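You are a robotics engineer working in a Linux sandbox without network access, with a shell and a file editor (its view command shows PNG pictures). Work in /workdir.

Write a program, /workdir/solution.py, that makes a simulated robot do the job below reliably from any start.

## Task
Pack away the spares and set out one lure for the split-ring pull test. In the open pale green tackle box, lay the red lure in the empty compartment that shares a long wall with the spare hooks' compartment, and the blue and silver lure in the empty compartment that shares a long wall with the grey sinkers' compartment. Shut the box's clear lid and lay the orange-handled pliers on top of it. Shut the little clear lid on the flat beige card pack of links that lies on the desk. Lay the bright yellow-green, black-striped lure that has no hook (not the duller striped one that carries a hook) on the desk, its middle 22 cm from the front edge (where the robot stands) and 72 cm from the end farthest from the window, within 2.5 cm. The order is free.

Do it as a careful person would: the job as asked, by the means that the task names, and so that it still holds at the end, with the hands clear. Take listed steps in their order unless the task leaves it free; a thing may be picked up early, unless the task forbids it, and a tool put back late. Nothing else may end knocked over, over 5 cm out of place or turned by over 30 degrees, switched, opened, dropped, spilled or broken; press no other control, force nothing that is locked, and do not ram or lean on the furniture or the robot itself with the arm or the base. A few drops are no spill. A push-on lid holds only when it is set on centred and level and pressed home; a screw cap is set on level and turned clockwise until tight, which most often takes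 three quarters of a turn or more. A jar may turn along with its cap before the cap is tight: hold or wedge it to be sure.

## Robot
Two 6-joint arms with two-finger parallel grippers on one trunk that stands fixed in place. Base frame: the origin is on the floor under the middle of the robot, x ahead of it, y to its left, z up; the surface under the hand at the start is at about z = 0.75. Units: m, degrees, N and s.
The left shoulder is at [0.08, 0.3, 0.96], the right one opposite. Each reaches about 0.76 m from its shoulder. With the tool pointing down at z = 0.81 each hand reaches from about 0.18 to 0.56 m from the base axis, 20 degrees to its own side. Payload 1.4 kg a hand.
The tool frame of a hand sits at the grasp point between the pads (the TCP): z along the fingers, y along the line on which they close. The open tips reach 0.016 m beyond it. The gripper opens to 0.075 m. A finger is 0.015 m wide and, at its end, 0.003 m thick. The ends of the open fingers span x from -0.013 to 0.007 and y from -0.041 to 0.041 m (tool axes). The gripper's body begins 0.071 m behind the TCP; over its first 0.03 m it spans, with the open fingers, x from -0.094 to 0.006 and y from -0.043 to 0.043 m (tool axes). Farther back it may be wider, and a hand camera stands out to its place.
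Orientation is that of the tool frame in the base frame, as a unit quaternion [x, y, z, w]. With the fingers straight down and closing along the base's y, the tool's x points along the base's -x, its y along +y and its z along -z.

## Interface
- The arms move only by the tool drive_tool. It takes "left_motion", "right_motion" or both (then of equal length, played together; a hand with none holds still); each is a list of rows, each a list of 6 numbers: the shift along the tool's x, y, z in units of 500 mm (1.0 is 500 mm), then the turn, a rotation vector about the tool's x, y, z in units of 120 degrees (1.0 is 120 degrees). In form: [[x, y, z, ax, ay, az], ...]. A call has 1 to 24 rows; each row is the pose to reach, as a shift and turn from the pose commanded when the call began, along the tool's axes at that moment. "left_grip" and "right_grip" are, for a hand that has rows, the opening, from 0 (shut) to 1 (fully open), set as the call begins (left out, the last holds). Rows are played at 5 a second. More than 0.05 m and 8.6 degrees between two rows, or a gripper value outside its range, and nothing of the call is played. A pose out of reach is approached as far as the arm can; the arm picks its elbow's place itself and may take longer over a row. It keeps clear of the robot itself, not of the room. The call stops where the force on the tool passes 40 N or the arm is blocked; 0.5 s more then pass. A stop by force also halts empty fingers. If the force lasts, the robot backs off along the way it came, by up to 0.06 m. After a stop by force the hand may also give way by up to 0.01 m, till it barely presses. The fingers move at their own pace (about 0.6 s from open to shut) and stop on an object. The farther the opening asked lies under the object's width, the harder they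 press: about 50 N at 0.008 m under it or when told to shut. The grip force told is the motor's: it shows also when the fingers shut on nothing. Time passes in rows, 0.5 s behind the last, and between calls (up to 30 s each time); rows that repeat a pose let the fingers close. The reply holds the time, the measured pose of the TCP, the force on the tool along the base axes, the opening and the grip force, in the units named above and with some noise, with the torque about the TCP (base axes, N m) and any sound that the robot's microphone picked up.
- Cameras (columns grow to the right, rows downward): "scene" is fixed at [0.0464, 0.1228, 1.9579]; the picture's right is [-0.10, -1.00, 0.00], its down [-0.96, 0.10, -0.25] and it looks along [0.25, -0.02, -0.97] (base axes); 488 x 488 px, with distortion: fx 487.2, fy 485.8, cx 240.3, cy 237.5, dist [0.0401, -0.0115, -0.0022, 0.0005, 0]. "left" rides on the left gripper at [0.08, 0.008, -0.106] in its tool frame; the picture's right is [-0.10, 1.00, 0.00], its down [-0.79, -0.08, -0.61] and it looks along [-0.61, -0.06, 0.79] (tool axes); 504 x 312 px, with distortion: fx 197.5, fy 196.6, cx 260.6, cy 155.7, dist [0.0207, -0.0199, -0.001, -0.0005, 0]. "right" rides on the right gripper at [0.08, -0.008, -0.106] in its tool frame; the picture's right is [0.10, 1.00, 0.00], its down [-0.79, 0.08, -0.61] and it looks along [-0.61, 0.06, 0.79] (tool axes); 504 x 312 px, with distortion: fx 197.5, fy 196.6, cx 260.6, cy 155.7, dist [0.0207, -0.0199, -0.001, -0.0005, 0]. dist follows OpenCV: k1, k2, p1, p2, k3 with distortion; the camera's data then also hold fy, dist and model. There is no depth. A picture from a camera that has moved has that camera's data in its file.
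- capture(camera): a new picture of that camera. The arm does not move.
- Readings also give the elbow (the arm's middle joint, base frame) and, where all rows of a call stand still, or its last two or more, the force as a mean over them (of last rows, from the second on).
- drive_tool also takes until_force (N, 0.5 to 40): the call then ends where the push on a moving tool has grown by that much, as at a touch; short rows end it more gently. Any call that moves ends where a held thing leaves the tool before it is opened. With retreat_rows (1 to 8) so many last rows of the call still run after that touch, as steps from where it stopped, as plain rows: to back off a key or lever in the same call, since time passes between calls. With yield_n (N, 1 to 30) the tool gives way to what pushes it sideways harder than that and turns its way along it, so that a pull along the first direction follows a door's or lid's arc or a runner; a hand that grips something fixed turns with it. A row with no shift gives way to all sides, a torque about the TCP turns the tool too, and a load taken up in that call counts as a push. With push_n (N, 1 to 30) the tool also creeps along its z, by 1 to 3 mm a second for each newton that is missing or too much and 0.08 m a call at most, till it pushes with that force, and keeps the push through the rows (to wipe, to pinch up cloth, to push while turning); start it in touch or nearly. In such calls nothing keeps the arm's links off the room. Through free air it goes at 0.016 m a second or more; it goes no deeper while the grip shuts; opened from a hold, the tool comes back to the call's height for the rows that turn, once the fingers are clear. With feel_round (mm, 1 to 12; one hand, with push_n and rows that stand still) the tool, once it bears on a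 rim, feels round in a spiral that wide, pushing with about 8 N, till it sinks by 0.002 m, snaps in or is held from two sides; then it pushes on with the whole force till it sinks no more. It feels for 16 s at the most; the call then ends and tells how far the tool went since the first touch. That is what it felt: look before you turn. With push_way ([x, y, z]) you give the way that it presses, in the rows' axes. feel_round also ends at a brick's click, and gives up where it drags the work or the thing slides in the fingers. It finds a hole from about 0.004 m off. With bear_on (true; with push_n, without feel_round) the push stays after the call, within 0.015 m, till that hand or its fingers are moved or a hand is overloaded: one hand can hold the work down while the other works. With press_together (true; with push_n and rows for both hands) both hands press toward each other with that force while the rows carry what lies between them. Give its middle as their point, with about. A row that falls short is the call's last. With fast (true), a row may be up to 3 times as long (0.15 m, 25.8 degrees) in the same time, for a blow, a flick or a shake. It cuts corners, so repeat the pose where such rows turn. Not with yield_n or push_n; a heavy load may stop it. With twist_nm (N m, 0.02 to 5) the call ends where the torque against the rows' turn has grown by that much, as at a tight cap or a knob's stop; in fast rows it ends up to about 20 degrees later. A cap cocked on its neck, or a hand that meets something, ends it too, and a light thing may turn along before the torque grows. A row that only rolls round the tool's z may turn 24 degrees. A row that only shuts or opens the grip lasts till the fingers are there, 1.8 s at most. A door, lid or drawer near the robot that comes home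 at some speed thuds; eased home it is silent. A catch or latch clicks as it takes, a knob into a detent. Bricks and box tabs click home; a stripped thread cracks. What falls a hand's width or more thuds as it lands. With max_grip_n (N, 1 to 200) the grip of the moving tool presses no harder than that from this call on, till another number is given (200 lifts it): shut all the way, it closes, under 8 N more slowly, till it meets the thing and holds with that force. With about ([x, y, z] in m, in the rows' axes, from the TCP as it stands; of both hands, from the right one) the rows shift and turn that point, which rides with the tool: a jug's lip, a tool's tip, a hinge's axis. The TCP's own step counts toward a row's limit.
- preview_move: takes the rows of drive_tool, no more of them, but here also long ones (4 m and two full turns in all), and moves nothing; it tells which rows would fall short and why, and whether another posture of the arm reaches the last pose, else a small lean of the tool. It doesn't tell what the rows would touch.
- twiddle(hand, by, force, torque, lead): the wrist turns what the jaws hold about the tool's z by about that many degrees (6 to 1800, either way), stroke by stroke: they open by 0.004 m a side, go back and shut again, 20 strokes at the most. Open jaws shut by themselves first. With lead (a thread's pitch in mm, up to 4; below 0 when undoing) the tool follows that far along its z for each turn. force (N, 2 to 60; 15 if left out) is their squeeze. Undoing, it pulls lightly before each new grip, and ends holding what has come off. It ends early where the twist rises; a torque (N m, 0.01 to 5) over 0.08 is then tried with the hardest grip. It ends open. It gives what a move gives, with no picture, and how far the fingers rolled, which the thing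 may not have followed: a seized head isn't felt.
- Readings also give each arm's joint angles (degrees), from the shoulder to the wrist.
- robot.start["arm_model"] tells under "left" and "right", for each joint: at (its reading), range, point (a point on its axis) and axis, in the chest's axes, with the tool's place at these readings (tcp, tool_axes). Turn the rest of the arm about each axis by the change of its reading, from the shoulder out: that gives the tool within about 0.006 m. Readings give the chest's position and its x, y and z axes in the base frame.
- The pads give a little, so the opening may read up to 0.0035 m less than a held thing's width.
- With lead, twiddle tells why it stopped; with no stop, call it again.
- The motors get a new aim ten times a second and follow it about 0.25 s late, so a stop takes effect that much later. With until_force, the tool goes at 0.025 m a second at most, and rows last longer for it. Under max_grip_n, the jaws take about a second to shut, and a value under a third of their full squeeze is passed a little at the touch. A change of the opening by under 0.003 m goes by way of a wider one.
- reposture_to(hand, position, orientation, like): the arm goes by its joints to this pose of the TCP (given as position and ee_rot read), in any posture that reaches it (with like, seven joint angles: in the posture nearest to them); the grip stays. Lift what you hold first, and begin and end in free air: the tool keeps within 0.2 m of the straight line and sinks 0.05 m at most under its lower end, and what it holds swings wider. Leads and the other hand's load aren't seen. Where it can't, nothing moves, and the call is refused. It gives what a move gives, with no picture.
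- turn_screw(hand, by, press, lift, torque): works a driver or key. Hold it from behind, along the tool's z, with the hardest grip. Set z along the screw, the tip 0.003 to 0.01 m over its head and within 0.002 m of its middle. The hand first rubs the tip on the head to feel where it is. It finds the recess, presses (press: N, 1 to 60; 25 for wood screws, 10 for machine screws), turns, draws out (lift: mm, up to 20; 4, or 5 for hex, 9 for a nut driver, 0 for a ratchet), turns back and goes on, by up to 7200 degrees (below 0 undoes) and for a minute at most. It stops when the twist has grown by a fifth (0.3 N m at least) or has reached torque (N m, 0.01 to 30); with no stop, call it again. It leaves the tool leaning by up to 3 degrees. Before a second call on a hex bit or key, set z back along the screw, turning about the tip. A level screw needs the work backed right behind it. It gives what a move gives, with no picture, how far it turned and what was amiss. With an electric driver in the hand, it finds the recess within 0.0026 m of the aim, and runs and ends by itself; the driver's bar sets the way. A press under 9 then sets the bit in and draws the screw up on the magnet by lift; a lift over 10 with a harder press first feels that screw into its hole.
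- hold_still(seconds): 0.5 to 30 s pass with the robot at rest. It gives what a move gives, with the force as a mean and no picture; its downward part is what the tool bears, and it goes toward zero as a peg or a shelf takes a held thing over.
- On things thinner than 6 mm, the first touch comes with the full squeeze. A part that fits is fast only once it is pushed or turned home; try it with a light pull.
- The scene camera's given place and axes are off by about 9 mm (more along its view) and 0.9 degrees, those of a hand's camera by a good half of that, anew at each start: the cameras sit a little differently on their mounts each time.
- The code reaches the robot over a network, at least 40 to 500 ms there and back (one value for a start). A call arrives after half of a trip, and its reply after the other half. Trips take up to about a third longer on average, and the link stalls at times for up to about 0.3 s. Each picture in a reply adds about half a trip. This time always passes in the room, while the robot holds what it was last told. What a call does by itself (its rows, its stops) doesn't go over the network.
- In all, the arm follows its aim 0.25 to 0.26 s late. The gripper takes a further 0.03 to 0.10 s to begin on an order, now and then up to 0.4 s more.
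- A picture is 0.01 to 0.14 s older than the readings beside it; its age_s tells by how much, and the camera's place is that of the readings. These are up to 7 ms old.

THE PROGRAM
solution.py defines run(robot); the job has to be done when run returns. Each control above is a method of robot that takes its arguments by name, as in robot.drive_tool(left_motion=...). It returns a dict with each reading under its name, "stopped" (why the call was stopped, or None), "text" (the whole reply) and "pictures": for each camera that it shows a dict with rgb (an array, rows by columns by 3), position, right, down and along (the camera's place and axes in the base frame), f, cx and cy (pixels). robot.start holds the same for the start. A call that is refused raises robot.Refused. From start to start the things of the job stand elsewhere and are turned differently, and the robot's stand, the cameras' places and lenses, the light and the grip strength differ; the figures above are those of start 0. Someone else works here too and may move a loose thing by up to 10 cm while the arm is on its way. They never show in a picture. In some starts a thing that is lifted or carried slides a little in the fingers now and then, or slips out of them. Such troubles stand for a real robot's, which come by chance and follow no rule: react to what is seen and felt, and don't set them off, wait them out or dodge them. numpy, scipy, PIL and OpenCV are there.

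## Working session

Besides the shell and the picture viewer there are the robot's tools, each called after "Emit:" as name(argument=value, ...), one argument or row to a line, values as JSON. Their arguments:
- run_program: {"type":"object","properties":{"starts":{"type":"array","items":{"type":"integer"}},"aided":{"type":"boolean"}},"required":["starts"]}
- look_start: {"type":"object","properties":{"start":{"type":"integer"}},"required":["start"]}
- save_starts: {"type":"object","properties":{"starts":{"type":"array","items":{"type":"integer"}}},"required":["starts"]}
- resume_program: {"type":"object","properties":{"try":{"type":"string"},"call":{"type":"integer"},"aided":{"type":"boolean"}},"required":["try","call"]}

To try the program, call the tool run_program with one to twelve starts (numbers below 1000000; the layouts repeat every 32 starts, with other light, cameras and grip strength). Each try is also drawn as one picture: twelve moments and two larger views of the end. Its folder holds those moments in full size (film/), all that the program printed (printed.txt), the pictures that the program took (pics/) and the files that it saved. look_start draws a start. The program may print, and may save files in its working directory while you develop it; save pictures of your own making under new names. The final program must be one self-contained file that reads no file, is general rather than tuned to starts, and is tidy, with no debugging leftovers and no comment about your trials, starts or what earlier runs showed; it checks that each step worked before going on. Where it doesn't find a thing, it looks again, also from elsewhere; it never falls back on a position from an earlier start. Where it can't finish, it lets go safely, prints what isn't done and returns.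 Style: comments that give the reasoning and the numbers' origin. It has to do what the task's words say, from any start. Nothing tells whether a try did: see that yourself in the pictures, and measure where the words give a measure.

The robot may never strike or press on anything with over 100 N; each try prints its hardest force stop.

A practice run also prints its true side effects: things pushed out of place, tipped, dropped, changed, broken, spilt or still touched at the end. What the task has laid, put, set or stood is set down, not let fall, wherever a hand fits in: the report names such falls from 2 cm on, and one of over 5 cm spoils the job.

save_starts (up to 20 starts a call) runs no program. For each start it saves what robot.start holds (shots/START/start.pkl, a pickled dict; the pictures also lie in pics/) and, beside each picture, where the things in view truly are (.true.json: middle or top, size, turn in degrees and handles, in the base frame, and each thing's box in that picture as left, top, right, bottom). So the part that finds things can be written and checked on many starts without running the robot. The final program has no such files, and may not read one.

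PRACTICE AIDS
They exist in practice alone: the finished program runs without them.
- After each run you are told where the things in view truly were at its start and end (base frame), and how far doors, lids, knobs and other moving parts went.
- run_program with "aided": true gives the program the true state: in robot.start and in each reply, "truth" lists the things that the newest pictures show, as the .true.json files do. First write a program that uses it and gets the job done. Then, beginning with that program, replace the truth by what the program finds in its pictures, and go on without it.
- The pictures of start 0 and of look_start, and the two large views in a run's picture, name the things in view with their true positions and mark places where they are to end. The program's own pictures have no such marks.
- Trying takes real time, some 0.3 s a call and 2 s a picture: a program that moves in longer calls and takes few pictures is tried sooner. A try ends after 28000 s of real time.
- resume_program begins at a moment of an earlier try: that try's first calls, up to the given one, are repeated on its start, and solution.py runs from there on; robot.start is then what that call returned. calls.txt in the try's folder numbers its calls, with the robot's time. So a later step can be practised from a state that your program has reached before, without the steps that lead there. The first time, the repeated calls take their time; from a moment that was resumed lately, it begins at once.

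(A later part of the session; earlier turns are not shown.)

View /workdir/v/a.png

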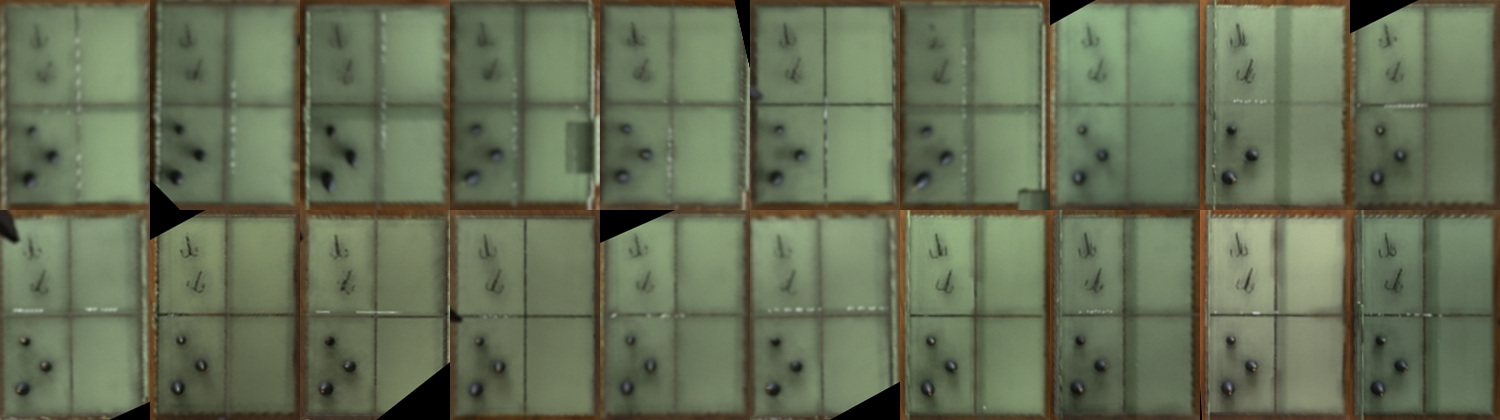

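```bash
cd /workdir && ls && wc -l src/*.py && cat src/40_finding.py
```

```text
__pycache__
brief.sh
build.sh
dev_aided.py
dev_head.py
e1.py
e2.py
e3.py
e4.py
ed.py
final_017.py
final_019.py
final_023.py
ld.py
lib
lidv.py
mont.py
o1.txt
o2.txt
ov.py
pics
runs
shots
show.py
solution.py
src
src_backup_016
start0
t1.py
t10.py
t11.py
t12.py
t13.py
t14.py
t15.py
t16.py
t17.py
t18.py
t19.py
t2.py
t20.py
t21.py
t22.py
t23.py
t24.py
t3.py
t4.py
t5.py
t6.py
t7.py
t8.py
t9.py
v
   146 src/10_geometry.py
   202 src/20_views.py
   243 src/30_calibration.py
   160 src/35_things.py
   227 src/40_finding.py
   118 src/50_planning.py
   236 src/55_grasps.py
   173 src/60_arm.py
   225 src/70_desk.py
   335 src/80_job.py
  2065 total
# ---------------------------------------------------------------------------------------------
# Finding the things in a picture
# ---------------------------------------------------------------------------------------------

def band(outline, low, high, step, z=0.0):
    """Grid points from low to high inside an outline's edge (below 0: outside it). The grid is set
    askew, so that the points along a straight edge lie at all distances from it."""
    count = np.ceil((np.linalg.norm(outline, axis=1).max() - min(low, 0)) / step)
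    grid = np.stack(np.meshgrid(*[step * (np.arange(-count, count) + 0.5)] * 2), -1).reshape(-1, 2)
    in_mm = np.float32(1000 * outline)
    return np.array([(x, y, z) for x, y in grid @ turn(2, 0.4)[:2, :2]
                     if low <= cv2.pointPolygonTest(in_mm, (1000 * x, 1000 * y), True) / 1000 < high])


def rectangle(x, y):
    return np.array([(x[0], y[0]), (x[1], y[0]), (x[1], y[1]), (x[0], y[1])])


def surest(fits, count):
    return sorted(fits, key=lambda fit: -fit[0])[:count]


class Pattern:
    """How a thing looks: groups (colour, weight, points in its frame). A weight is above 0 where
    the thing has that colour and below 0 where it has not, so that a perfect match scores 1.
    With a signature, an eighth of the first group's points must show that colour too. The things
    score 0.6 to 0.95; least is what the desk's clutter does not reach. Glare may take a small
    thing's score down to 0.4, so least_unmoved will do where it lay before."""

    def __init__(self, *groups, signature=None, least=0.5, least_unmoved=0.35):
        self.groups = [(colour, weight, np.float32(np.c_[points, np.ones(len(points))].T))
                       for colour, weight, points in groups]
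        self.signature, self.least, self.least_unmoved = signature, least, least_unmoved

    def score(self, view, centres, axes, thinning=1, sight=0.6):
        """The scores of a stack of poses. Points out of sight have no say, as long as the share
        in sight is no less than sight."""
        cameras = np.float32(view.K @ view.R.T @ np.dstack([axes, centres - view.p]))

        def share(colour, points):
            u, v, depth = np.moveaxis(cameras @ points[:, ::thinning], 1, 0)
            depth = np.maximum(depth, 1e-3)
            has, seen = (cv2.remap(view.paint(c), u / depth, v / depth, cv2.INTER_LINEAR).mean(1)
                         for c in (colour, anything))
            return has / np.maximum(seen, sight)

        total = sum(weight * share(colour, points) for colour, weight, points in self.groups)
        if self.signature:
            total = total * ramp(share(self.signature, self.groups[0][2]), 0.0, 0.125)
        return total

    def rate(self, view, pose, sight=0.6):
        return self.score(view, pose.centre[None], pose.axes[None], 1, sight)[0]

    def fit(self, view, near, reach, swing, thinning=1, sight=0.6, pull=0.005):
        """The best pose on near's level, within reach and swing of it: (score, Placed). A slight
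        pull towards near decides where the picture leaves the pose open."""
        def cost(changes):
            poses = near.centre + changes * [1, 1, 0], turn(2, near.yaw + changes[:, 2])
            return pull * np.sum((changes / limit) ** 2, 1) - self.score(view, *poses, thinning, sight)

        limit = np.array([reach, reach, swing])
        best, least = search(cost, -limit, limit, 80, 7, [np.zeros(3)])
        return -least, Placed(near.centre + best * [1, 1, 0], near.yaw + best[2])

    def find(self, view, spots, reach, last=None):
        """The best pose near any of the spots, turned any way, or None."""
        rough = [self.fit(view, Placed(spot, yaw), reach, 50 * DEG, 3)
                 for spot in spots for yaw in np.arange(4) * 90 * DEG]
        fits = [self.fit(view, pose, reach / 4, 10 * DEG) for _, pose in surest(rough, 3)]
        pose = surest(fits + [(self.least, None)], 1)[0][1]
        if last is None:
            return pose
        # A part of a thing may fit in more than one way. So the last known pose has a head start,
        # and loses nothing by being mostly out of sight.
        own, near = self.fit(view, last, 0.008, 4 * DEG, sight=0.2, pull=0.02)
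        if pose is None:
            return near if own > self.least_unmoved and self.rate(view, near) > 0.3 else None
        return near if own > self.rate(view, pose, 0.2) - 0.06 else pose


def lure_pattern(kind):
    # Blur widens a lure by up to 4 mm a side in the scene picture. With weights that keep falling
    # outwards, the centred pose still scores best.
    spans = ((0, 1), 1), ((-0.003, 0), -0.08), ((-0.006, -0.003), -0.32), ((-0.009, -0.006), -0.6)
    return Pattern(*((foreign, weight, band(kind.outline(), *span, 0.002)) for span, weight in spans),
                   signature=kind.colour, least=0.6)


def pliers_pattern(spread):
    def spread_out(points):
        """Each half turns about the pivot; its handle and its jaw lie on opposite sides."""
        levers = points - [PLIERS_PIVOT, 0, 0]
        return points - levers + apply(turn(2, spread / 2 * np.sign(levers[:, 0] * levers[:, 1])), levers)

    # The outline less the gap between the handles, which are 13 mm thick. The line where their
    # orange gives way to steel, at x = 11 mm, tells best where the pliers lie lengthwise.
    gap = np.array([(-92, 13), (-55, 15), (-20, 13), (10, 9), (26, 1)]) / 1000
    shape = np.vstack([PLIERS.outline(), gap * [1, -1], gap[::-1]])
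    inside, outside = band(shape, 0, 1, 0.003), band(shape, -0.008, 0, 0.004)
    before, after = (inside[np.abs(inside[:, 0] - x) < 0.008] for x in (0.003, 0.019))
    groups = (foreign, 0.75, inside), (foreign, -0.75, outside), (orange, 0.125, before), (steel, 0.125, after)
    return Pattern(*((colour, weight, spread_out(points)) for colour, weight, points in groups), signature=orange)


def box_pattern():
    # The clear walls hardly show; the opaque floor, 195 by 135 mm, does. Shifted along its length
    # it still scores up to 0.6.
    floor, z = rectangle((-0.0975, 0.0975), (-0.0675, 0.0675)), TackleBox.FLOOR
    return Pattern((green, 0.3, band(floor, 0, 1, 0.015, z)), (green, 0.7, band(floor, 0, 0.008, 0.003, z)),
                   (green, -0.25, band(floor, -0.004, 0, 0.003, z)),
                   (green, -0.45, band(floor, -0.009, -0.004, 0.003, z)), least_unmoved=0.65)


def pack_pattern():
    # The stripe along one long edge tells which end is which.
    card, stripe, both = (rectangle(x, (-0.059, 0.059)) for x in ((-0.032, 0.026), (0.026, 0.032), (-0.032, 0.032)))
    return Pattern((purple, 0.35, band(stripe, 0, 1, 0.003)), (pale, 0.65, band(card, 0, 0.006, 0.003)),
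                   (pale, -0.65, band(both, -0.006, 0, 0.003)), signature=purple)


# For each kind, its pattern by the spread of its joint. A push or a fall may open the pliers.
PATTERNS = {kind: {0.0: lure_pattern(kind)} for kind in (RED, BLUE, LIME)}
PATTERNS[PLIERS] = {spread: pliers_pattern(spread) for spread in np.arange(0, 43, 6) * DEG}
BOX_PATTERN, PACK_PATTERN = box_pattern(), pack_pattern()


def spots(view, colour, level, size, least, count=3):
    """Up to count places in the arms' reach where patches of this size are richest in a colour.
    Seen flatter than 35 degrees, tall clutter would be taken for things on the desk."""
    sheet = Sheet((0.46, 0.0, level), (0.52, 1.2), 0.002)
    away = sheet.everywhere() - view.p
    steep = np.hypot(away[..., 0], away[..., 1]) * np.tan(35 * DEG) < -away[..., 2]
    share = blur(view.flatten(sheet, view.paint(colour)), size / 2 / sheet.cell) * steep
    found = []
    while len(found) < count and share.max() > least:
        row, column = np.unravel_index(share.argmax(), share.shape)
        found.append(sheet.points([row, column]))
        cv2.circle(share, (int(column), int(row)), int(min(4 * size, 0.08) / sheet.cell), 0, -1)
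    return found


def find_thing(view, kind, surface, last=None):
    # The scale's frame and wood in deep shade are orange too, so the pliers are sought in more places.
    size, count = (0.03, 6) if kind is PLIERS else (0.008, 3)
    places = spots(view, kind.colour, surface + kind.thickness / 2, size, 0.08, count)
    fits = [(0.0, None)]
    for spread, pattern in PATTERNS[kind].items():
        pose = pattern.find(view, places, kind.length / 3, last)
        if pose is not None:
            score = pattern.rate(view, pose)
            fits.append((score, Thing(kind, pose.centre, pose.yaw, spread)))
            if spread == 0 and score > 0.72:  # with a spread of 6 degrees it would be 0.65 at most
                break
    return surest(fits, 1)[0][1]


def find_pack(view, last=None):
    pose = PACK_PATTERN.find(view, spots(view, purple, DESK_Z, 0.04, 0.02), 0.05, last)
    return pose and LinkPack(pose.centre, pose.yaw, LinkPack.OPEN if last is None else last.lid.angle)


def find_box(view, last=None):
    """The pose of the box's floor, which looks the same either way round."""
    return BOX_PATTERN.find(view, spots(view, green, DESK_Z, 0.08, 0.4), 0.04, last)


def lid_angle(view, box):
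    """The angle at which the green catch shows with nothing green beside it, or None. In front of
    the box's floor it cannot be told. Under 45 degrees the lid does not stay up, so that is shut."""
    angles = np.arange(0, TackleBox.LID_STOP + DEG / 2, DEG)
    section = [(0.144, -0.012), (0.144, -0.008), (0.144, -0.004), (0.144, 0.0), (0.147, 0.0)]

    def share(image, asides):
        aside, radius, above = np.array([(a, *point) for a in asides for point in section]).T
        return view.sample(image, box.lid.point(angles[:, None], radius, aside, above)).mean(1)

    other = view.paint(anything) - view.paint(green)
    score = (share(view.paint(green), np.linspace(-0.01, 0.01, 5)) - 1
             + np.minimum(share(other, [-0.028, -0.022]), share(other, [0.022, 0.028])))
    behind = box.local(view.on_level(view.project(box.catch(angles)), DESK_Z))
    score[np.all(np.abs(behind[:, :2]) < TackleBox.SIZE[:2] / 2 - 0.003, 1)] = 0
    if score.max() < 0.6:
        return None
    best = angles[score.argmax()]
    return 0.0 if best < 45 * DEG else angles[(score > score.max() - 0.05) & (np.abs(angles - best) < 6 * DEG)].mean()


def contents(view, box, signs):
    """What a compartment holds: "sinkers", "hooks" or "nothing"; None if it is not in view. Three
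    sinkers darken some 300 square millimetres of the floor with blots wider than 6 mm, two hooks
    some 150 with thinner lines, and shadows 20 at most."""
    sheet = Sheet(box.compartment(signs), TackleBox.COMPARTMENT - 0.008, 0.001, box.yaw)
    seen = view.flatten(sheet, view.paint(anything))
    if seen.mean() < 0.85:
        return None
    grey = view.flatten(sheet, view.grey)
    thin, any_width = (cv2.morphologyEx(grey, cv2.MORPH_BLACKHAT, disc(radius)) * seen for radius in (3, 10))
    if ramp(any_width - thin, 0.2, 0.4).sum() > 110:
        return "sinkers"
    return "hooks" if ramp(thin, 0.1, 0.3).sum() > 60 else "nothing"


def find_edge(view, start, along, inward, length, reach):
    """A straight edge of the desk, as wood beside something darker, within reach of the line that
    leaves start along along: (a point on it, the way into the desk) or None."""
    steps = np.linspace(0, length, 60)[:, None]

    def lines(choices):
        shift, slant = np.transpose(choices)
        return start + shift[:, None] * inward, apply(turn(2, slant), along), apply(turn(2, slant), inward)

    def cost(choices):
        point, way, into = (part[:, None] for part in lines(choices))
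        contrasts = []
        for depth in (0.002, 0.005, 0.012):
            inner, outer = (point + steps * way + side * depth * into for side in (1, -1))
            step = ramp(view.sample(view.grey, inner) - view.sample(view.grey, outer), 0.0, 0.7)
            contrasts.append(step * view.sample(view.paint(wooden), inner) * view.sample(view.paint(anything), outer))
        return -np.mean(contrasts, (0, 2))

    parallel = np.outer(np.arange(-reach, reach, 0.003), [1, 0])
    best, least = search(cost, [-reach, -4 * DEG], [reach, 4 * DEG], 150, 10, [parallel])
    point, _, into = lines([best])
    return (point[0], into[0]) if least < -0.45 else None  # the grain's streaks reach -0.3
```

```bash
cd /workdir && cat t24.py && cat t23.py && cat ld.py && cat ed.py && cat build.sh
```

```text
from ld import *
from PIL import Image
D=pickle.load(open('v/contents.pkl','rb'))
rows=[]
for d,e,c,yaw,ang in D:
    for sig in (0,0.8,1.4):
        if sig and 'start61' in d: continue
        e2=dict(e); e2['pic']=dict(e['pic']); 
        if sig: e2['pic']['rgb']=cv2.GaussianBlur(e['pic']['rgb'],(0,0),sig)
        v=view_of(e2); fl=find_box(v,Placed(c,yaw))
        if fl is None: continue
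        box=TackleBox(fl.centre,yaw+wrapped(fl.yaw-yaw,np.pi),ang)
        sh=Sheet(box.at(0,0,box.FLOOR),(0.21,0.15),0.001,box.yaw)
        rows.append((d,e['call'],sig,v.flatten(sh,v.grey),v.flatten(sh,v.paint(anything)),v.flatten(sh,v.rgb),[contents(v,box,s) for s in box.COMPARTMENTS],v.p,box))
pickle.dump([r[:8]+((r[8].centre,r[8].yaw,r[8].lid.angle),) for r in rows],open('v/flat.pkl','wb'))
import collections
for sig in (0,0.8,1.4): print(sig,collections.Counter(tuple(r[6]) for r in rows if r[2]==sig and 'start61' not in r[0]))
print([r[6] for r in rows if 'start61' in r[0]])
ims=[r[5] for r in rows if 'start61' in r[0]]+[r[5] for r in rows if r[2]==0][:13]
ims=(ims+[ims[0]*0]*20)[:20]
Image.fromarray(np.vstack([np.hstack(ims[:10]),np.hstack(ims[10:])])).save('v/a.png')
from ld import *
import re
out=[]
for d in sorted(glob.glob('runs/0[12][0-9]_start*')):
    if not os.path.exists(d+'/rec.pkl'): continue
    m=re.search(r'c(\d+) .*held',open(d+'/log.txt').read()); upto=int(m[1]) if m else 999
    es=recs(d); sc=[i for i,e in enumerate(es) if e['side']=='scene']
    if len(sc)<2: continue
    T={}
    for e in es:
        for t in e['truth'] or []: T.setdefault(t['name'],t)
    tb=true_box(T); v0=view_of(es[sc[1]]); fl=find_box(v0,tb)
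    for e in es[sc[1]+1:]:
        if e['call']>upto: break
        if e['side']=='scene': continue
        out.append((d,e,fl.centre,tb.yaw+wrapped(fl.yaw-tb.yaw,np.pi),tb.lid.angle))
pickle.dump(out,open('v/contents.pkl','wb')); print(len(out))
import glob
for _f in sorted(glob.glob('/workdir/src/*.py')): exec(compile(open(_f).read(),_f,'exec'))
import pickle,time,sys,os,json
np.set_printoptions(linewidth=200,suppress=True,precision=3)
def load(s): return pickle.load(open(f'/workdir/shots/{s}/start.pkl','rb'))
def truth(s):
    T={}
    for c in ['scene','left','right']:
        for t in json.load(open(f'/workdir/shots/{s}/pics/000_{c}.true.json'))['things']: T[t['name']]=t
    return T
def chains(st): return {s:Chain(st['arm_model'][s],np.array(st['chest position'])) for s in('left','right')}
NAMES={'red lure':RED,'blue lure':BLUE,'lime lure':LIME,'pliers':PLIERS}
def true_thing(T,name):
    k=NAMES[name]; t=T[name]; a=np.radians(t['yaw'])
    return Thing(k,np.array(t['centre'])-k.middle*np.array([np.cos(a),np.sin(a),0]),a)
def true_box(T):
    t=T['tackle box']; a=np.radians(t['yaw']); c=np.array(t['centre']); c[2]=0.75
    return TackleBox(c+turn(2,a)@[0,0.001,0],a,np.radians(T['tackle box lid']['now']))
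def true_pack(T):
    t=T['small link pack']; c=np.array(t['centre']); c[2]=0.75
    return LinkPack(c,np.radians(t['yaw']+180),np.radians(T.get('link pack lid',{'now':100})['now']))
def recs(d):
    out=[]
    with open(d+'/rec.pkl','rb') as f:
        while True:
            try: out.append(pickle.load(f))
            except EOFError: return out
def view_of(e):
    v=View(e['pic']); v.p,v.R=e['p'],e['R']; v.clear=np.unpackbits(e['clear']).reshape(v.clear.shape); v.read_colours(); return v
def sub(path,old,new,count=1):
    p='/workdir/src/'+path; s=open(p).read()
    assert s.count(old)>=1,('missing',old[:60]); assert count==0 or s.count(old)==count,('count',s.count(old),old[:60])
    open(p,'w').write(s.replace(old,new))
def between(path,a,b,new):
    p='/workdir/src/'+path; s=open(p).read(); i=s.index(a); j=s.index(b,i+1) if b else len(s)
    open(p,'w').write(s[:i]+new+s[j:])
#!/bin/bash
cd /workdir
if [ "$1" = final ]; then cat src/*.py > solution.py; else cat src/*.py dev_head.py > solution.py; fi
python -m py_compile solution.py && wc -l solution.py
```

```bash
cd /workdir && cat src/70_desk.py && cat src/35_things.py
```

```text
# ---------------------------------------------------------------------------------------------
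# Keeping track of what lies where
# ---------------------------------------------------------------------------------------------

# Until the box is known, the hands keep above anything as tall as its open lid.
HEADROOM = Block((0.65, 0.0, DESK_Z), np.eye(3), (0.8, 1.4, 2 * 0.19))

# The left hand's poses for the calibration, mirrored for the right: x, y, then yaw, pitch and roll in
# degrees. They turn each joint as far both ways as the desk stays in view.
CALIBRATION_POSES = [(0.33, 0.36, 10, 5, 0), (0.44, 0.30, -80, -10, 20),
                     (0.44, 0.20, 65, 5, -25), (0.36, 0.12, -25, 15, 0)]

# Where the hands look for what the scene camera does not show; each look covers about 0.3 m.
LOOKOUTS = [(0.40, -0.38), (0.40, -0.12), (0.58, -0.25), (0.40, 0.12), (0.40, 0.36), (0.58, 0.12)]


class Desk:
    """The two arms, and what is known of the desk and the things on it."""

    def __init__(self, robot):
        self.robot = robot
        chest = np.array(robot.start["chest position"])
        chains = {side: Chain(robot.start["arm_model"][side], chest) for side in ("left", "right")}
        self.calibration = Calibration(chains)
        self.arms = [Arm(robot, side, chain, self.calibration) for side, chain in chains.items()]
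        self.scene = None  # the scene camera's last picture with the arms parked
        self.box = self.pack = self.front = self.end = None
        self.held_in = {}  # what the box's compartments held at first
        self.things = {}

    def blocks(self, without=None, into=None):
        """What is in the hands' way, but for one kind of thing and the room in one compartment."""
        blocks = [HEADROOM] if self.box is None else self.box.blocks(into)
        blocks += [] if self.pack is None else self.pack.blocks()
        return blocks + [thing.block() for kind, thing in self.things.items() if kind is not without]

    def arms_for(self, *points):
        """The arms in whose reach the points may lie, the nearer first. Pointing down, a hand
        works up to some 0.6 m from its shoulder."""
        def span(arm):
            return max(np.hypot(*(point - arm.chain.points[0])[:2]) for point in points)

        return [arm for arm in sorted(self.arms, key=span) if span(arm) < 0.66]

    def make_way_for(self, arm):
        for other in self.arms:
            if other is not arm:
                other.park(self.blocks())

    def glance(self):
        """A picture from the scene camera."""
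        view = View(self.robot.capture(camera="scene")["pictures"]["scene"])
        if self.calibration.map is not None:
            view.p, view.R = self.calibration.map.view.p, self.calibration.map.view.R
        for arm in self.arms:
            arm.hide_in(view)
        view.read_colours()
        return view

    def looks_at(self, points, height, count=3):
        """Pictures of the points from a hand, each from another place."""
        tried = []
        arm = max(self.arms, key=lambda arm: arm.sign * points.mean(0)[1])
        self.make_way_for(arm)
        for _ in range(count):
            cost, posture = plan_look(arm.chain, arm.q, points, height, arm.spheres(), self.blocks(), tried)
            if cost < 2 * HOPELESS:
                arm.travel(posture, self.blocks())
                view = arm.look()
                tried.append(view.p)
                yield view

    def seek(self, name, finder):
        """What the finder makes of the scene picture or, failing that, of the hands' pictures."""
        def views():
            yield self.scene
            for x, y in LOOKOUTS:
                yield from self.looks_at(np.array([(x, y, DESK_Z)]), 0.3, 1)

        for view in views():
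            found = finder(view)
            if found is not None:
                return found
        raise Trouble(f"cannot find the {name}")

    def calibrate(self):
        for arm in self.arms:
            if arm.pose[0][2] < 0.97:  # it may start right beside the open lid
                arm.glide(np.r_[arm.pose[0][:2], 1.0], arm.pose[1], 0.12)
            arm.grip = 0.7
            arm.park([HEADROOM])
        self.calibration.map = self.calibration.map or DeskMap(self.glance())
        for arm in self.arms:
            views = []
            for x, y, yaw, pitch, roll in CALIBRATION_POSES:
                axes = tool_axes(arm.sign * yaw * DEG, pitch * DEG, arm.sign * roll * DEG)
                arm.travel(arm.chain.inverse(np.array([x, arm.sign * y, 1.0]), axes)[0], [HEADROOM])
                views.append(arm.look())
            if sum(view.fitted for view in views) < 2:
                raise Trouble(f"the {arm.side} hand's pictures do not match the desk's grain")
            self.calibration.see_finger_tips(arm.side, views, arm.opening)
            arm.park([HEADROOM])

    def survey(self):
        """Park the arms and see afresh where everything lies."""
        self.make_way_for(None)
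        self.scene = self.glance()
        self.track_pack(self.scene)
        if self.box is not None:
            self.track_box(self.scene)
        packed = self.box is not None and self.box.is_shut()
        for kind in (LIME, PLIERS) if packed else (RED, BLUE, LIME, PLIERS):
            self.spot(self.scene, kind)

    def surface(self, point):
        if self.box is None or self.box.compartment_at(point) is None:
            return DESK_Z
        return DESK_Z + (TackleBox.LID_TOP if self.box.is_shut() else TackleBox.FLOOR)

    def spot(self, view, kind):
        """The thing as the picture shows it, or None; what was known of it is dropped."""
        last = self.things.pop(kind, None)
        surface = DESK_Z if last is None else self.surface(last.centre)
        if last is not None:
            last = Thing(kind, np.r_[last.centre[:2], surface + kind.thickness / 2], last.yaw)
        thing = find_thing(view, kind, surface, last)
        if thing is not None and self.surface(thing.centre) != surface:
            thing = find_thing(view, kind, self.surface(thing.centre))
        if thing is not None:
            self.things[kind] = thing
        return thing

    def thing(self, kind):
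        return self.things.get(kind) or self.seek(kind.name, lambda view: self.spot(view, kind))

    def track_pack(self, view):
        pack = find_pack(view, self.pack)
        self.pack = pack or self.pack
        return pack

    def track_box(self, view):
        floor = find_box(view, self.box)
        if floor is None:
            return None
        self.box = TackleBox(floor.centre, self.box.yaw + wrapped(floor.yaw - self.box.yaw, np.pi), self.box.lid.angle)
        angle = lid_angle(view, self.box)
        if angle is not None:
            self.box.lid.angle = angle
        return self.box

    def see_lid(self):
        """Look till the catch shows the lid's angle. From over the box it is clear of the floor."""
        self.survey()
        for view in itertools.chain([self.scene], self.looks_at(self.box.corners(), 0.26)):
            if self.track_box(view) and lid_angle(view, self.box) is not None:
                return

    def inspect_box(self):
        """Find the box, the side of its hinge, and the compartments of the hooks and the sinkers."""
        def opened(view, floor):
            for yaw in (floor.yaw, floor.yaw + np.pi):
                angle = lid_angle(view, TackleBox(floor.centre, yaw, 0.0))
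                if angle is not None and angle > 60 * DEG:
                    return TackleBox(floor.centre, yaw, angle)
            return None

        floor = self.seek("tackle box", find_box)
        self.box = self.box or opened(self.scene, floor)
        points = TackleBox(floor.centre, floor.yaw, 0.0).corners()
        if self.box is None:  # the catch may stand over either long side
            points = np.vstack([points, floor.at(0, np.array([-0.085, 0.085]), 0.18)])
        for view in self.looks_at(points, 0.26, 5):
            floor = find_box(view, floor) or floor
            self.box = self.box or opened(view, floor)
            if self.box is not None and self.track_box(view):
                for signs in TackleBox.COMPARTMENTS:
                    self.held_in[signs] = contents(view, self.box, signs) or self.held_in.get(signs)
                found = list(self.held_in.values())
                if found.count("hooks") == found.count("sinkers") == 1:
                    return
        raise Trouble("cannot make out the box's hinge and what it holds")

    def find_edges(self):
        """The desk's front edge and its end farthest from the window, which is on the robot's left."""
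        x, y = np.eye(3)[:2]

        def edge(name, start, along, inward, length, reach):
            def views():
                yield self.scene
                for shift in (0.0, -0.6 * reach, 0.6 * reach):
                    ends = start + shift * inward + np.outer([0, length], along)
                    yield from self.looks_at(ends, 0.3, 1)

            for view in views():
                found = find_edge(view, start, along, inward, length, reach)
                if found is not None:
                    return found
            raise Trouble(f"cannot find the desk's {name}")

        self.front = edge("front edge", np.array([0.3, -0.35, DESK_Z]), y, x, 0.7, 0.15)
        # Only the end's first 0.22 m are used: farther back, a cabinet of like wood adjoins it.
        self.end = edge("end", np.array([self.front[0][0] + 0.01, -0.58, DESK_Z]), x, y, 0.22, 0.18)

    def point_at(self, from_front, from_end):
        """The point on the desk at these distances from its two edges, which are square."""
        (front, back), (end, _) = self.front, self.end
        left = np.cross(UP, back)
        middle = end + 0.11 * np.cross(self.end[1], UP)  # of the stretch that was seen
        return front + from_front * back + ((middle - front) @ left + from_end) * left

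    def free_sites(self, kind, near):
        """Sites on bare wood with 25 mm to spare round the thing, the nearest first."""
        room = band(kind.outline(), -0.025, 1, 0.008)
        places = [Placed((x, y, DESK_Z), yaw) for x in np.arange(0.33, 0.55, 0.035)
                  for y in np.arange(-0.4, 0.41, 0.05) for yaw in np.arange(4) * 45 * DEG]
        places.sort(key=lambda place: np.linalg.norm(place.centre - near))
        bare = self.scene.paint(wooden) * ramp(self.scene.light, -0.9, -0.7)
        for place in places:
            points = place.at(room[:, 0] - kind.middle, room[:, 1])
            if (self.scene.sample(bare, points[None]).mean() > 0.96
                    and np.min((points - self.front[0]) @ self.front[1]) > 0
                    and min(block.distance(points).min() for block in self.blocks(kind)) > 0):
                yield Site(place.centre, place.yaw, (0.005, 0.005), 10 * DEG, self.blocks(kind))


# ---------------------------------------------------------------------------------------------
# The things of the job: their shapes and measured sizes
# ---------------------------------------------------------------------------------------------

class Placed:
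    """Something that lies on a level surface; its x axis points towards yaw."""

    def __init__(self, centre, yaw):
        self.centre, self.yaw = np.array(centre, float), float(yaw)
        self.axes = turn(2, yaw)

    def at(self, x, y, z=0.0):
        return self.centre + np.stack(np.broadcast_arrays(x, y, z), -1) @ self.axes.T

    def local(self, points):
        return (points - self.centre) @ self.axes

    def lies_as(self, other, shift, swing):
        return (np.linalg.norm(self.centre - other.centre) < shift
                and abs(wrapped(self.yaw - other.yaw)) < swing)


class Kind:
    """A sort of loose thing. Its outline is given in millimetres, by half widths at stations along
    its x axis, counted from the point where it is gripped: about where it balances."""

    def __init__(self, name, colour, stations, half_widths, middle, thickness, opening, squeeze):
        self.name, self.colour, self.squeeze = name, colour, squeeze
        self.stations, self.half_widths = np.array(stations) / 1000, np.array(half_widths) / 1000
        self.middle, self.thickness, self.opening = middle / 1000, thickness / 1000, opening / 1000
        self.length = self.stations[-1] - self.stations[0]
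        self.width = 2 * self.half_width(0.0)

    def half_width(self, x):
        return np.interp(x, self.stations, self.half_widths)

    def outline(self):
        side = np.c_[self.stations, self.half_widths]
        return np.vstack([side, side[::-1] * [1, -1]])

    def spheres(self):
        radius = self.thickness / 2
        x = np.linspace(self.stations[0] + radius, self.stations[-1] - radius, 7)
        y = np.maximum(self.half_width(x) - radius, 0)
        return np.c_[np.r_[x, x], np.r_[y, -y], np.zeros(14), np.full(14, radius)]


# As measured in close pictures. Lures run from head to tail, the pliers from the handles' ends to
# the jaws. The jaws open some 12 mm wider a side than the thing, and squeeze with so many newtons.
RED = Kind("red lure", crimson, [-26, -22, -16, -9, -2, 6, 16, 26, 35.5],
           [2, 6, 9.5, 11.3, 11.8, 11, 8.3, 4.8, 1.5], 6, 11, 52, 25)
BLUE = Kind("blue and silver lure", blue, [-28, -24, -17, -9, -2, 7, 18, 29, 39],
            [2, 6.3, 10, 11.9, 12.4, 11.6, 8.7, 5, 1.5], 7, 11, 52, 25)
LIME = Kind("yellow-green lure", lime, [-25, -21, -15, -8, -2, 8, 20, 32, 42],
            [2, 5.5, 8, 9.4, 9.7, 8.6, 5.8, 3, 1], 1, 13, 46, 25)
PLIERS = Kind("pair of pliers", orange, [-92, -55, -20, 0, 11, 30, 65, 84],
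              [25.6, 28.6, 27, 25, 23, 13, 13, 7], -3, 16, 75, 50)
PLIERS_PIVOT = 0.042  # on their x axis


class Thing(Placed):
    """A loose thing; centre is its gripping point, at half its thickness. Spread is the angle by
    which the pliers lie open."""

    def __init__(self, kind, centre, yaw, spread=0.0):
        super().__init__(centre, yaw)
        self.kind, self.spread = kind, spread
        # Open pliers are gripped nearer their pivot, where they are no wider than 66 mm.
        self.grip_x = np.interp(spread / DEG, [8, 16, 26, 40], [0, 0.009, 0.02, 0.031])

    def middle(self):
        return self.at(self.kind.middle, 0)

    def block(self):
        width = 2 * self.kind.half_widths.max() + self.spread * (PLIERS_PIVOT - PLIERS.stations[0])
        return Block(self.middle(), self.axes, (self.kind.length, width, self.kind.thickness))


class Lid:
    """A lid on a hinge. The hinge runs along the x of axes; shut, the lid points along -y."""

    def __init__(self, hinge, axes, length, width, angle):
        self.hinge, self.axes, self.length, self.width, self.angle = hinge, axes, length, width, angle

    def frame(self, angle):
        return self.axes @ turn(0, -np.asarray(angle))

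    def point(self, angle, radius, aside=0.0, above=0.0):
        """A point at a radius from the hinge, aside from the lid's middle and above its outside."""
        return self.hinge + apply(self.frame(angle), np.stack(np.broadcast_arrays(aside, -radius, above), -1))

    def block(self, angle=None):
        angle = self.angle if angle is None else angle
        return Block(self.point(angle, self.length / 2), self.frame(angle), (self.width, self.length, 0.006))


class TackleBox(Placed):
    """Centre is on the desk. x runs along the hinge, y from the catch's side to the hinge's.
    A compartment is named by its signs of x and y."""

    SIZE = np.array([0.2, 0.14, 0.036])
    COMPARTMENT = np.array([0.094, 0.064])
    PITCH = np.array([0.049, 0.034])  # from the box's middle to a compartment's
    FLOOR, LID_TOP = 0.003, 0.04
    LID_LENGTH, CATCH_RADIUS, CATCH_DEPTH = 0.147, 0.1435, 0.008
    LID_STOP = 115 * DEG
    COMPARTMENTS = [(-1, -1), (1, -1), (-1, 1), (1, 1)]

    def __init__(self, centre, yaw, lid_angle):
        super().__init__(centre, yaw)
        self.lid = Lid(self.at(0, 0.071, 0.037), self.axes, self.LID_LENGTH, self.SIZE[0], lid_angle)

    def compartment(self, signs):
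        return self.at(*(self.PITCH * signs), self.FLOOR)

    def compartment_at(self, point):
        """The compartment over which a point lies, or None."""
        where = self.local(point)[:2]
        return tuple(np.where(where < 0, -1, 1)) if np.all(np.abs(where) < self.SIZE[:2] / 2) else None

    def corners(self):
        return self.at(*np.transpose(np.multiply(self.COMPARTMENTS, self.SIZE[:2] / 2)))

    def is_shut(self):
        return self.lid.angle < 10 * DEG

    def catch(self, angle):
        return self.lid.point(angle, self.CATCH_RADIUS, 0.0, -self.CATCH_DEPTH)

    def body(self, into=None):
        hollow = None
        if into is not None:
            hollow = Block(self.compartment(into), self.axes, (*self.COMPARTMENT, 1.0))
        return Block(self.at(0, 0, 0), self.axes, self.SIZE * [1, 1, 2], hollow)

    def blocks(self, into=None):
        catch = Block(self.catch(self.lid.angle), self.lid.frame(self.lid.angle), (0.03, 0.008, 0.02))
        return [self.body(into), self.lid.block(), catch]


class LinkPack(Placed):
    """Centre is on the desk. y runs from the blister's end of the card to the printed end."""

    SIZE = np.array([0.064, 0.118, 0.009])
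    OPEN = 115 * DEG  # the clear lid hardly shows; it stands about upright, and is sought from here

    def __init__(self, centre, yaw, lid_angle):
        super().__init__(centre, yaw)
        self.lid = Lid(self.at(-0.003, -0.014, 0.01), self.axes, 0.043, 0.05, lid_angle)

    def body(self):
        return Block(self.at(0, 0, 0), self.axes, self.SIZE * [1, 1, 2])

    def corners(self):
        return self.at(*np.transpose(rectangle((-1, 1), (-1, 1)) * self.SIZE[:2] / 2))

    def blocks(self):
        return [self.body(), self.lid.block(), self.lid.block(min(self.lid.angle, 90 * DEG))]
```

```bash
cd /workdir && cat src/20_views.py && cat src/10_geometry.py
```

```text
# ---------------------------------------------------------------------------------------------
# Pictures
# ---------------------------------------------------------------------------------------------

def blur(image, sigma):
    return cv2.GaussianBlur(np.asarray(image, np.float32), (0, 0), sigma)


def disc(radius):
    return cv2.getStructuringElement(cv2.MORPH_ELLIPSE, (2 * radius + 1, 2 * radius + 1))


def morph(mask, operation, radius):
    return cv2.morphologyEx(mask.astype(np.uint8), operation, disc(radius)) > 0


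class Sheet:
    """A grid of square cells on a level plane: rows run along its x, columns along its y."""

    def __init__(self, centre, size, cell, yaw=0.0):
        self.cell = cell
        self.shape = tuple(int(round(s / cell)) for s in size)
        self.steps = turn(2, yaw)[:, :2].T * cell
        self.corner = np.asarray(centre, float) - (np.array(self.shape) - 1) / 2 @ self.steps

    def points(self, cells):
        return self.corner + np.asarray(cells) @ self.steps

    def cells(self, points):
        return (points - self.corner) @ self.steps.T / self.cell ** 2

    def everywhere(self):
        return self.points(np.moveaxis(np.indices(self.shape), 0, -1))

    def read(self, image, points):
        """The image's values at points (rows by columns by 3), 0 outside it."""
        at = self.cells(points).astype(np.float32)
        return cv2.remap(np.asarray(image, np.float32), at[..., 1], at[..., 0], cv2.INTER_LINEAR)


class View:
    """A picture, freed of its lens's distortion at twice the size, and its camera's pose."""

    def __init__(self, picture):
        rgb = np.asarray(picture["rgb"])
        K = np.array([[picture["f"], 0, picture["cx"]],
                      [0, picture.get("fy", picture["f"]), picture["cy"]], [0, 0, 1]])
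        self.K = np.array([[2, 0, 0.5], [0, 2, 0.5], [0, 0, 1]]) @ K
        source = cv2.initUndistortRectifyMap(
            K, np.asarray(picture.get("dist", np.zeros(5)), float), None, self.K,
            (2 * rgb.shape[1], 2 * rgb.shape[0]), cv2.CV_32FC1)
        self.rgb = cv2.remap(rgb, *source, cv2.INTER_CUBIC)
        self.clear = cv2.remap(np.ones(rgb.shape[:2], np.uint8), *source, cv2.INTER_NEAREST)
        self.p = np.array(picture["position"], float)
        self.R = nearest_rotation(np.transpose([picture[k] for k in ("right", "down", "along")]))

    def move(self, change):
        """Shift the camera by change[:3] and turn it by change[3:] (base axes)."""
        self.p, self.R = self.p + change[:3], rot(change[3:]) @ self.R

    def project(self, points):
        seen = (points - self.p) @ self.R @ self.K.T
        return seen[..., :2] / np.maximum(seen[..., 2:], 1e-3)

    def rays(self, pixels):
        pixels = np.asarray(pixels, float)
        rays = np.concatenate([pixels, np.ones_like(pixels[..., :1])], -1)
        rays = rays @ np.linalg.inv(self.K).T @ self.R.T
        return rays / np.linalg.norm(rays, axis=-1, keepdims=True)

    def on_level(self, pixels, z):
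        rays = self.rays(pixels)
        return self.p + rays * (z - self.p[2]) / np.minimum(rays[..., 2:], -1e-3)

    def hide(self, corners, margin):
        """Mark as hidden what lies behind the convex body with these corners."""
        outline = cv2.convexHull(np.clip(self.project(corners), -5000, 5000).astype(np.int32))
        cv2.fillConvexPoly(self.clear, outline, 0)
        cv2.polylines(self.clear, [outline], True, 0, 2 * margin)

    def flatten(self, sheet, image):
        """The image as it falls on the sheet."""
        to_camera = self.R.T @ np.transpose([*sheet.steps[::-1], sheet.corner - self.p])
        flat = cv2.warpPerspective(image, self.K @ to_camera, sheet.shape[::-1],
                                   flags=cv2.INTER_LINEAR | cv2.WARP_INVERSE_MAP)
        rows, columns = np.ogrid[:sheet.shape[0], :sheet.shape[1]]
        flat[to_camera[2, 0] * columns + to_camera[2, 1] * rows + to_camera[2, 2] < 0.02] = 0
        return flat

    def drift(self, points):
        """How the desk points seen at fixed pixels move (x, y) for each part of a move()."""
        away = points - self.p
        moved = np.concatenate([np.broadcast_to(np.eye(3), (len(away), 3, 3)),
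                                transposed(np.cross(np.eye(3), away[:, None]))], -1)
        return moved[:, :2] - (away[:, :2] / away[:, 2:])[..., None] * moved[:, 2:]

    def read_colours(self):
        """Colours as log ratios, which shading leaves alone: red over green and green over blue.
        The camera's colour cast is taken out by way of the desk's wood, which fills most of
        every picture; light is 0 for the wood too."""
        r, g, b = np.moveaxis(np.log(blur(self.rgb, 1.0) + 6), -1, 0)
        red, yellow = r - g, g - b
        brown = (self.clear > 0) & (red > 0.2) & (red < 0.8) & (yellow > 0.3) & (r > 3.6)
        if brown.mean() < 0.02:
            raise Trouble("the camera does not see the desk")
        self.red = red - np.median(red[brown]) + WOOD_RED
        self.yellow = yellow - np.median(yellow[brown]) + WOOD_YELLOW
        self.light = np.maximum(np.maximum(r, g), b) - np.median(r[brown])
        self.grey = np.log(self.rgb[..., :2].mean(-1, dtype=np.float32) + 8)
        wood = ((self.red > 0.14) & (self.yellow > 0.15) & (self.red < WOOD_RED + 0.22)
                & (self.light > -1.1) & (self.rgb.max(-1) < 253))
        wood = morph(wood, cv2.MORPH_CLOSE, 2) & (self.clear > 0)
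        self.wood = morph(wood, cv2.MORPH_ERODE, 3)
        # The window's bluish light adds a cast that changes across the picture.
        cast = self.on_wood_around(0.8 * self.red - 0.6 * self.yellow)
        self.red, self.yellow = self.red - 0.8 * cast, self.yellow + 0.6 * cast
        self.paints = {}

    def on_wood_around(self, image):
        """The image's mean over the well-lit wood within some 50 pixels of each pixel."""
        weight = np.float32(self.wood & (self.light > -0.5))
        small = cv2.resize(np.dstack([weight * image, weight]), None, fx=1 / 8, fy=1 / 8, interpolation=cv2.INTER_AREA)
        small = blur(small, 4) + 0.02 * blur(small, 20) + 1e-4 * small.mean((0, 1))
        return cv2.resize(small[..., 0] / (small[..., 1] + 1e-12), image.shape[::-1])

    def paint(self, colour):
        """How much each pixel has of a colour (one of the functions below), from 0 to 1."""
        if colour not in self.paints:
            self.paints[colour] = np.float32(colour(self) * self.clear)
        return self.paints[colour]

    def sample(self, image, points):
        """The image's values where a table of points (rows by columns by 3) is seen."""
        at = self.project(points).astype(np.float32)
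        return cv2.remap(image, at, None, cv2.INTER_LINEAR)


# The colours, as (red, yellow) in View's log ratios, measured in the cameras' pictures. Sheen
# draws each of them towards (0, 0).
WOOD_RED, WOOD_YELLOW = 0.44, 0.57


def ramp(value, zero, one):
    return np.clip((value - zero) / (one - zero), 0, 1)


def anything(view):
    return 1.0


def lit(view):
    """Not as dark as the robot's hands, the mouse pad or the floor."""
    return ramp(view.light, -1.3, -0.9)


def crimson(view):  # the red lure: (0.6 to 1.8, 0.3)
    return (ramp(view.red - 1.7 * view.yellow, 0.0, 0.25) * ramp(view.red, 0.3, 0.5)
            * ramp(view.yellow, -0.15, 0.0) * view.paint(lit))


def orange(view):  # the pliers' handles: (0.75, 0.68)
    return (ramp(view.red - 0.75 * view.yellow, 0.08, 0.18) * ramp(view.yellow - 0.4 * view.red, 0.0, 0.1)
            * view.paint(lit))


def purple(view):  # the stripe on the pack: (0.7, -0.45)
    return (ramp(view.red - view.yellow, 0.05, 0.25) * ramp(view.red, 0.15, 0.25)
            * ramp(view.yellow, 0.3, 0.15) * view.paint(lit))


def blue(view):  # the blue lure's back: (-0.3, -0.45)
    return ramp(view.yellow, -0.04, -0.2) * ramp(view.red, 0.12, 0.0) * view.paint(lit)


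def lime(view):  # (-0.5 to 0.3, 1.2); the duller striped lure stays under a yellow of 1
    return ramp(view.yellow - 1.6 * view.red, 0.45, 0.9) * ramp(view.yellow, 0.45, 0.8) * view.paint(lit)


def pale(view):  # steel and the pack's card: (0 to 0.05, 0 to 0.25)
    return ramp(view.red, 0.24, 0.12) * view.paint(lit)


def green(view):  # the box's floor and catch: (-0.12, 0.22); what glare has burnt out has no hue
    return (ramp(0.4 * view.yellow - view.red, 0.0, 0.12) * ramp(view.yellow, 0.0, 0.08)
            * ramp(view.yellow, 0.7, 0.5) * view.paint(lit) * ramp(np.float32(view.rgb.min(-1)), 240, 220))


def steel(view):
    return view.paint(pale) * (1 - view.paint(green))


def wooden(view):
    """On the line from the wood's colour in sheen to that in shade."""
    along = np.clip((0.6 * view.red + 0.8 * view.yellow), 0.35, 1.1)
    return ramp(np.hypot(view.red - 0.6 * along, view.yellow - 0.8 * along), 0.2, 0.09)


def foreign(view):
    """Neither the desk nor the box's floor. The red lure's belly has the wood's hue, but is far
    brighter than the wood round it."""
    bright = ramp(view.grey - view.on_wood_around(view.grey), 0.25, 0.45)
    return np.maximum(1 - view.paint(wooden), bright) * (1 - view.paint(green))
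"""Pack away two spare lures, shut the tackle box and the pack of links, lay the pliers on the box
and set out the yellow-green lure.

The arms are soft and lie degrees from where they are read, so both are first calibrated against the
scene camera, on the grain of the desk's wood. The things are found by their colours and outlines.
Each grasp, laying and push is planned for the arm that has room for it, and the hand's camera looks
again just before the touch. After any surprise the robot backs off, sees afresh where things lie,
and does the step again.
"""

import contextlib
import itertools

import cv2
import numpy as np
from scipy.spatial.transform import Rotation

# All lengths are in metres and all angles in radians; DEG turns degrees into radians.
DEG = np.pi / 180
UP = np.array([0.0, 0.0, 1.0])
DESK_Z = 0.75                           # from the task; the calibration takes up what it is off by
TOOL_DOWN = np.diag([-1.0, 1.0, -1.0])  # the tool's axes with the fingers straight down
TIP_Z = 0.016                           # the fingertips reach this far beyond the TCP
FULL_OPENING = 0.075


class Trouble(Exception):
    """A step could not be done as planned."""


# ---------------------------------------------------------------------------------------------
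# Geometry
# ---------------------------------------------------------------------------------------------

def rot(vector):
    return Rotation.from_rotvec(np.reshape(vector, (-1, 3))).as_matrix().reshape(np.shape(vector) + (3,))


def rotvec(matrix):
    """The rotation vector of a turn, or a stack of turns, of less than 180 degrees."""
    sine = (matrix - transposed(matrix))[..., [2, 0, 1], [1, 2, 0]] / 2
    size = np.linalg.norm(sine, axis=-1, keepdims=True) + 1e-12
    return sine / size * np.arctan2(size, (np.trace(matrix, 0, -2, -1)[..., None] - 1) / 2)


def turn(axis, angle):
    """Rotation (or a stack of them) about the base's axis 0, 1 or 2."""
    return rot(np.multiply.outer(angle, np.eye(3)[axis]))


def apply(matrix, vector):
    return (matrix @ np.asarray(vector, float)[..., None])[..., 0]


def transposed(matrix):
    return np.swapaxes(matrix, -1, -2)


def nearest_rotation(matrix):
    u, _, vt = np.linalg.svd(matrix)
    return u @ vt


def wrapped(angle, period=2 * np.pi):
    return (angle + period / 2) % period - period / 2


def tool_axes(yaw, pitch=0.0, roll=0.0):
    """Fingers down and the camera looking towards yaw; pitch swings the fingertips that way,
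    roll swings them to the left of it."""
    return turn(2, yaw) @ turn(0, roll) @ turn(1, -np.asarray(pitch)) @ TOOL_DOWN


def search(cost, low, high, count=300, rounds=8, seeds=()):
    """Minimise a vectorised cost within bounds by differential evolution: (best, its cost).
    The costs here have several valleys (a hand can take a thing either way round), which a
    gradient method would not leave."""
    random = np.random.default_rng(0)
    low, high = np.asarray(low, float), np.asarray(high, float)
    tries = np.vstack([random.uniform(low, high, (2 * count, len(low))), *seeds])
    costs = cost(tries)
    for left in range(rounds, 0, -1):
        best = np.argsort(costs)[:6 + count * left // (6 * rounds)]
        a, b, c = tries[random.choice(best, (3, count))]
        noise = random.normal(size=a.shape) * (high - low) * 0.03 * left / rounds
        new = np.clip(a + 0.5 * (b - c) + noise, low, high)
        tries, costs = np.vstack([tries[best], new]), np.r_[costs[best], cost(new)]
    return tries[np.argmin(costs)], costs.min()


class Chain:
    """The kinematics of one arm, for one posture or a stack of them."""

    JOINTS = [0, 1, 3, 4, 5, 6]  # the third of the seven readings is no joint

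    def __init__(self, model, chest):
        self.home = np.radians(model["at"])[self.JOINTS]
        self.low, self.high = np.radians(model["range"])[self.JOINTS].T + [[3 * DEG], [-3 * DEG]]
        # The elbow is straight at a reading of 14 degrees. Near that, a millimetre of reach
        # takes many degrees of it.
        self.low[2] = 32 * DEG
        self.points = np.array(model["point"])[self.JOINTS] + chest
        axes = np.array(model["axis"])[self.JOINTS]
        self.axes = axes / np.linalg.norm(axes, axis=1, keepdims=True)
        self.crosses = [np.cross(np.eye(3), axis) for axis in self.axes]
        self.tcp = np.array(model["tcp"]) + chest
        self.tool = nearest_rotation(np.transpose(model["tool_axes"]))

    def forward(self, q):
        """TCP, tool axes, a point on each joint's axis, and these axes."""
        angles = np.asarray(q) - self.home
        R, shift, points, axes = np.eye(3), np.zeros(angles.shape[:-1] + (3,)), [], []
        for j, cross in enumerate(self.crosses):
            a = angles[..., j, None, None]
            point = R @ self.points[j] + shift
            R = R @ (np.eye(3) + np.sin(a) * cross + (1 - np.cos(a)) * (cross @ cross))
            shift = point - R @ self.points[j]
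            points.append(point)
            axes.append(R @ self.axes[j])
        return R @ self.tcp + shift, R @ self.tool, np.stack(points, -2), np.stack(axes, -2)

    def inverse(self, p, R, near=None):
        """Joint angles within their ranges for a pose, and how far they miss it (a radian counts
        as 0.2 m, the hand's length)."""
        p = np.broadcast_to(p, np.broadcast_shapes(np.shape(p), R.shape[:-1]))
        q = np.array(np.broadcast_to(self.home if near is None else near, p.shape[:-1] + (6,)))
        if near is None:
            away = p - self.points[0]
            q[..., 0] = np.arctan2(away[..., 1], away[..., 0]) * self.axes[0, 2]
            _, now, _, axes = self.forward(q)
            q[..., 5] += np.sum(rotvec(R @ transposed(now)) * axes[..., 5, :], -1)
        for _ in range(9):
            q = np.clip(q, self.low, self.high)
            at, now, points, axes = self.forward(q)
            miss = np.concatenate([p - at, 0.2 * rotvec(R @ transposed(now))], -1)
            J = np.concatenate([np.cross(axes, at[..., None, :] - points), 0.2 * axes], -1)
            step = np.linalg.solve(J @ transposed(J) + 1e-4 * np.eye(6), J @ miss[..., None])
            q = q + np.clip(step[..., 0], -0.5, 0.5)
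        return np.clip(q, self.low, self.high), np.linalg.norm(miss, axis=-1)

    def strain(self, q):
        """0 with every joint 10 degrees or more from its ends, 1 for each one at an end."""
        room = np.minimum(q - self.low, self.high - q)
        return np.sum(np.clip(1 - room / (10 * DEG), 0, None) ** 2, -1)
```

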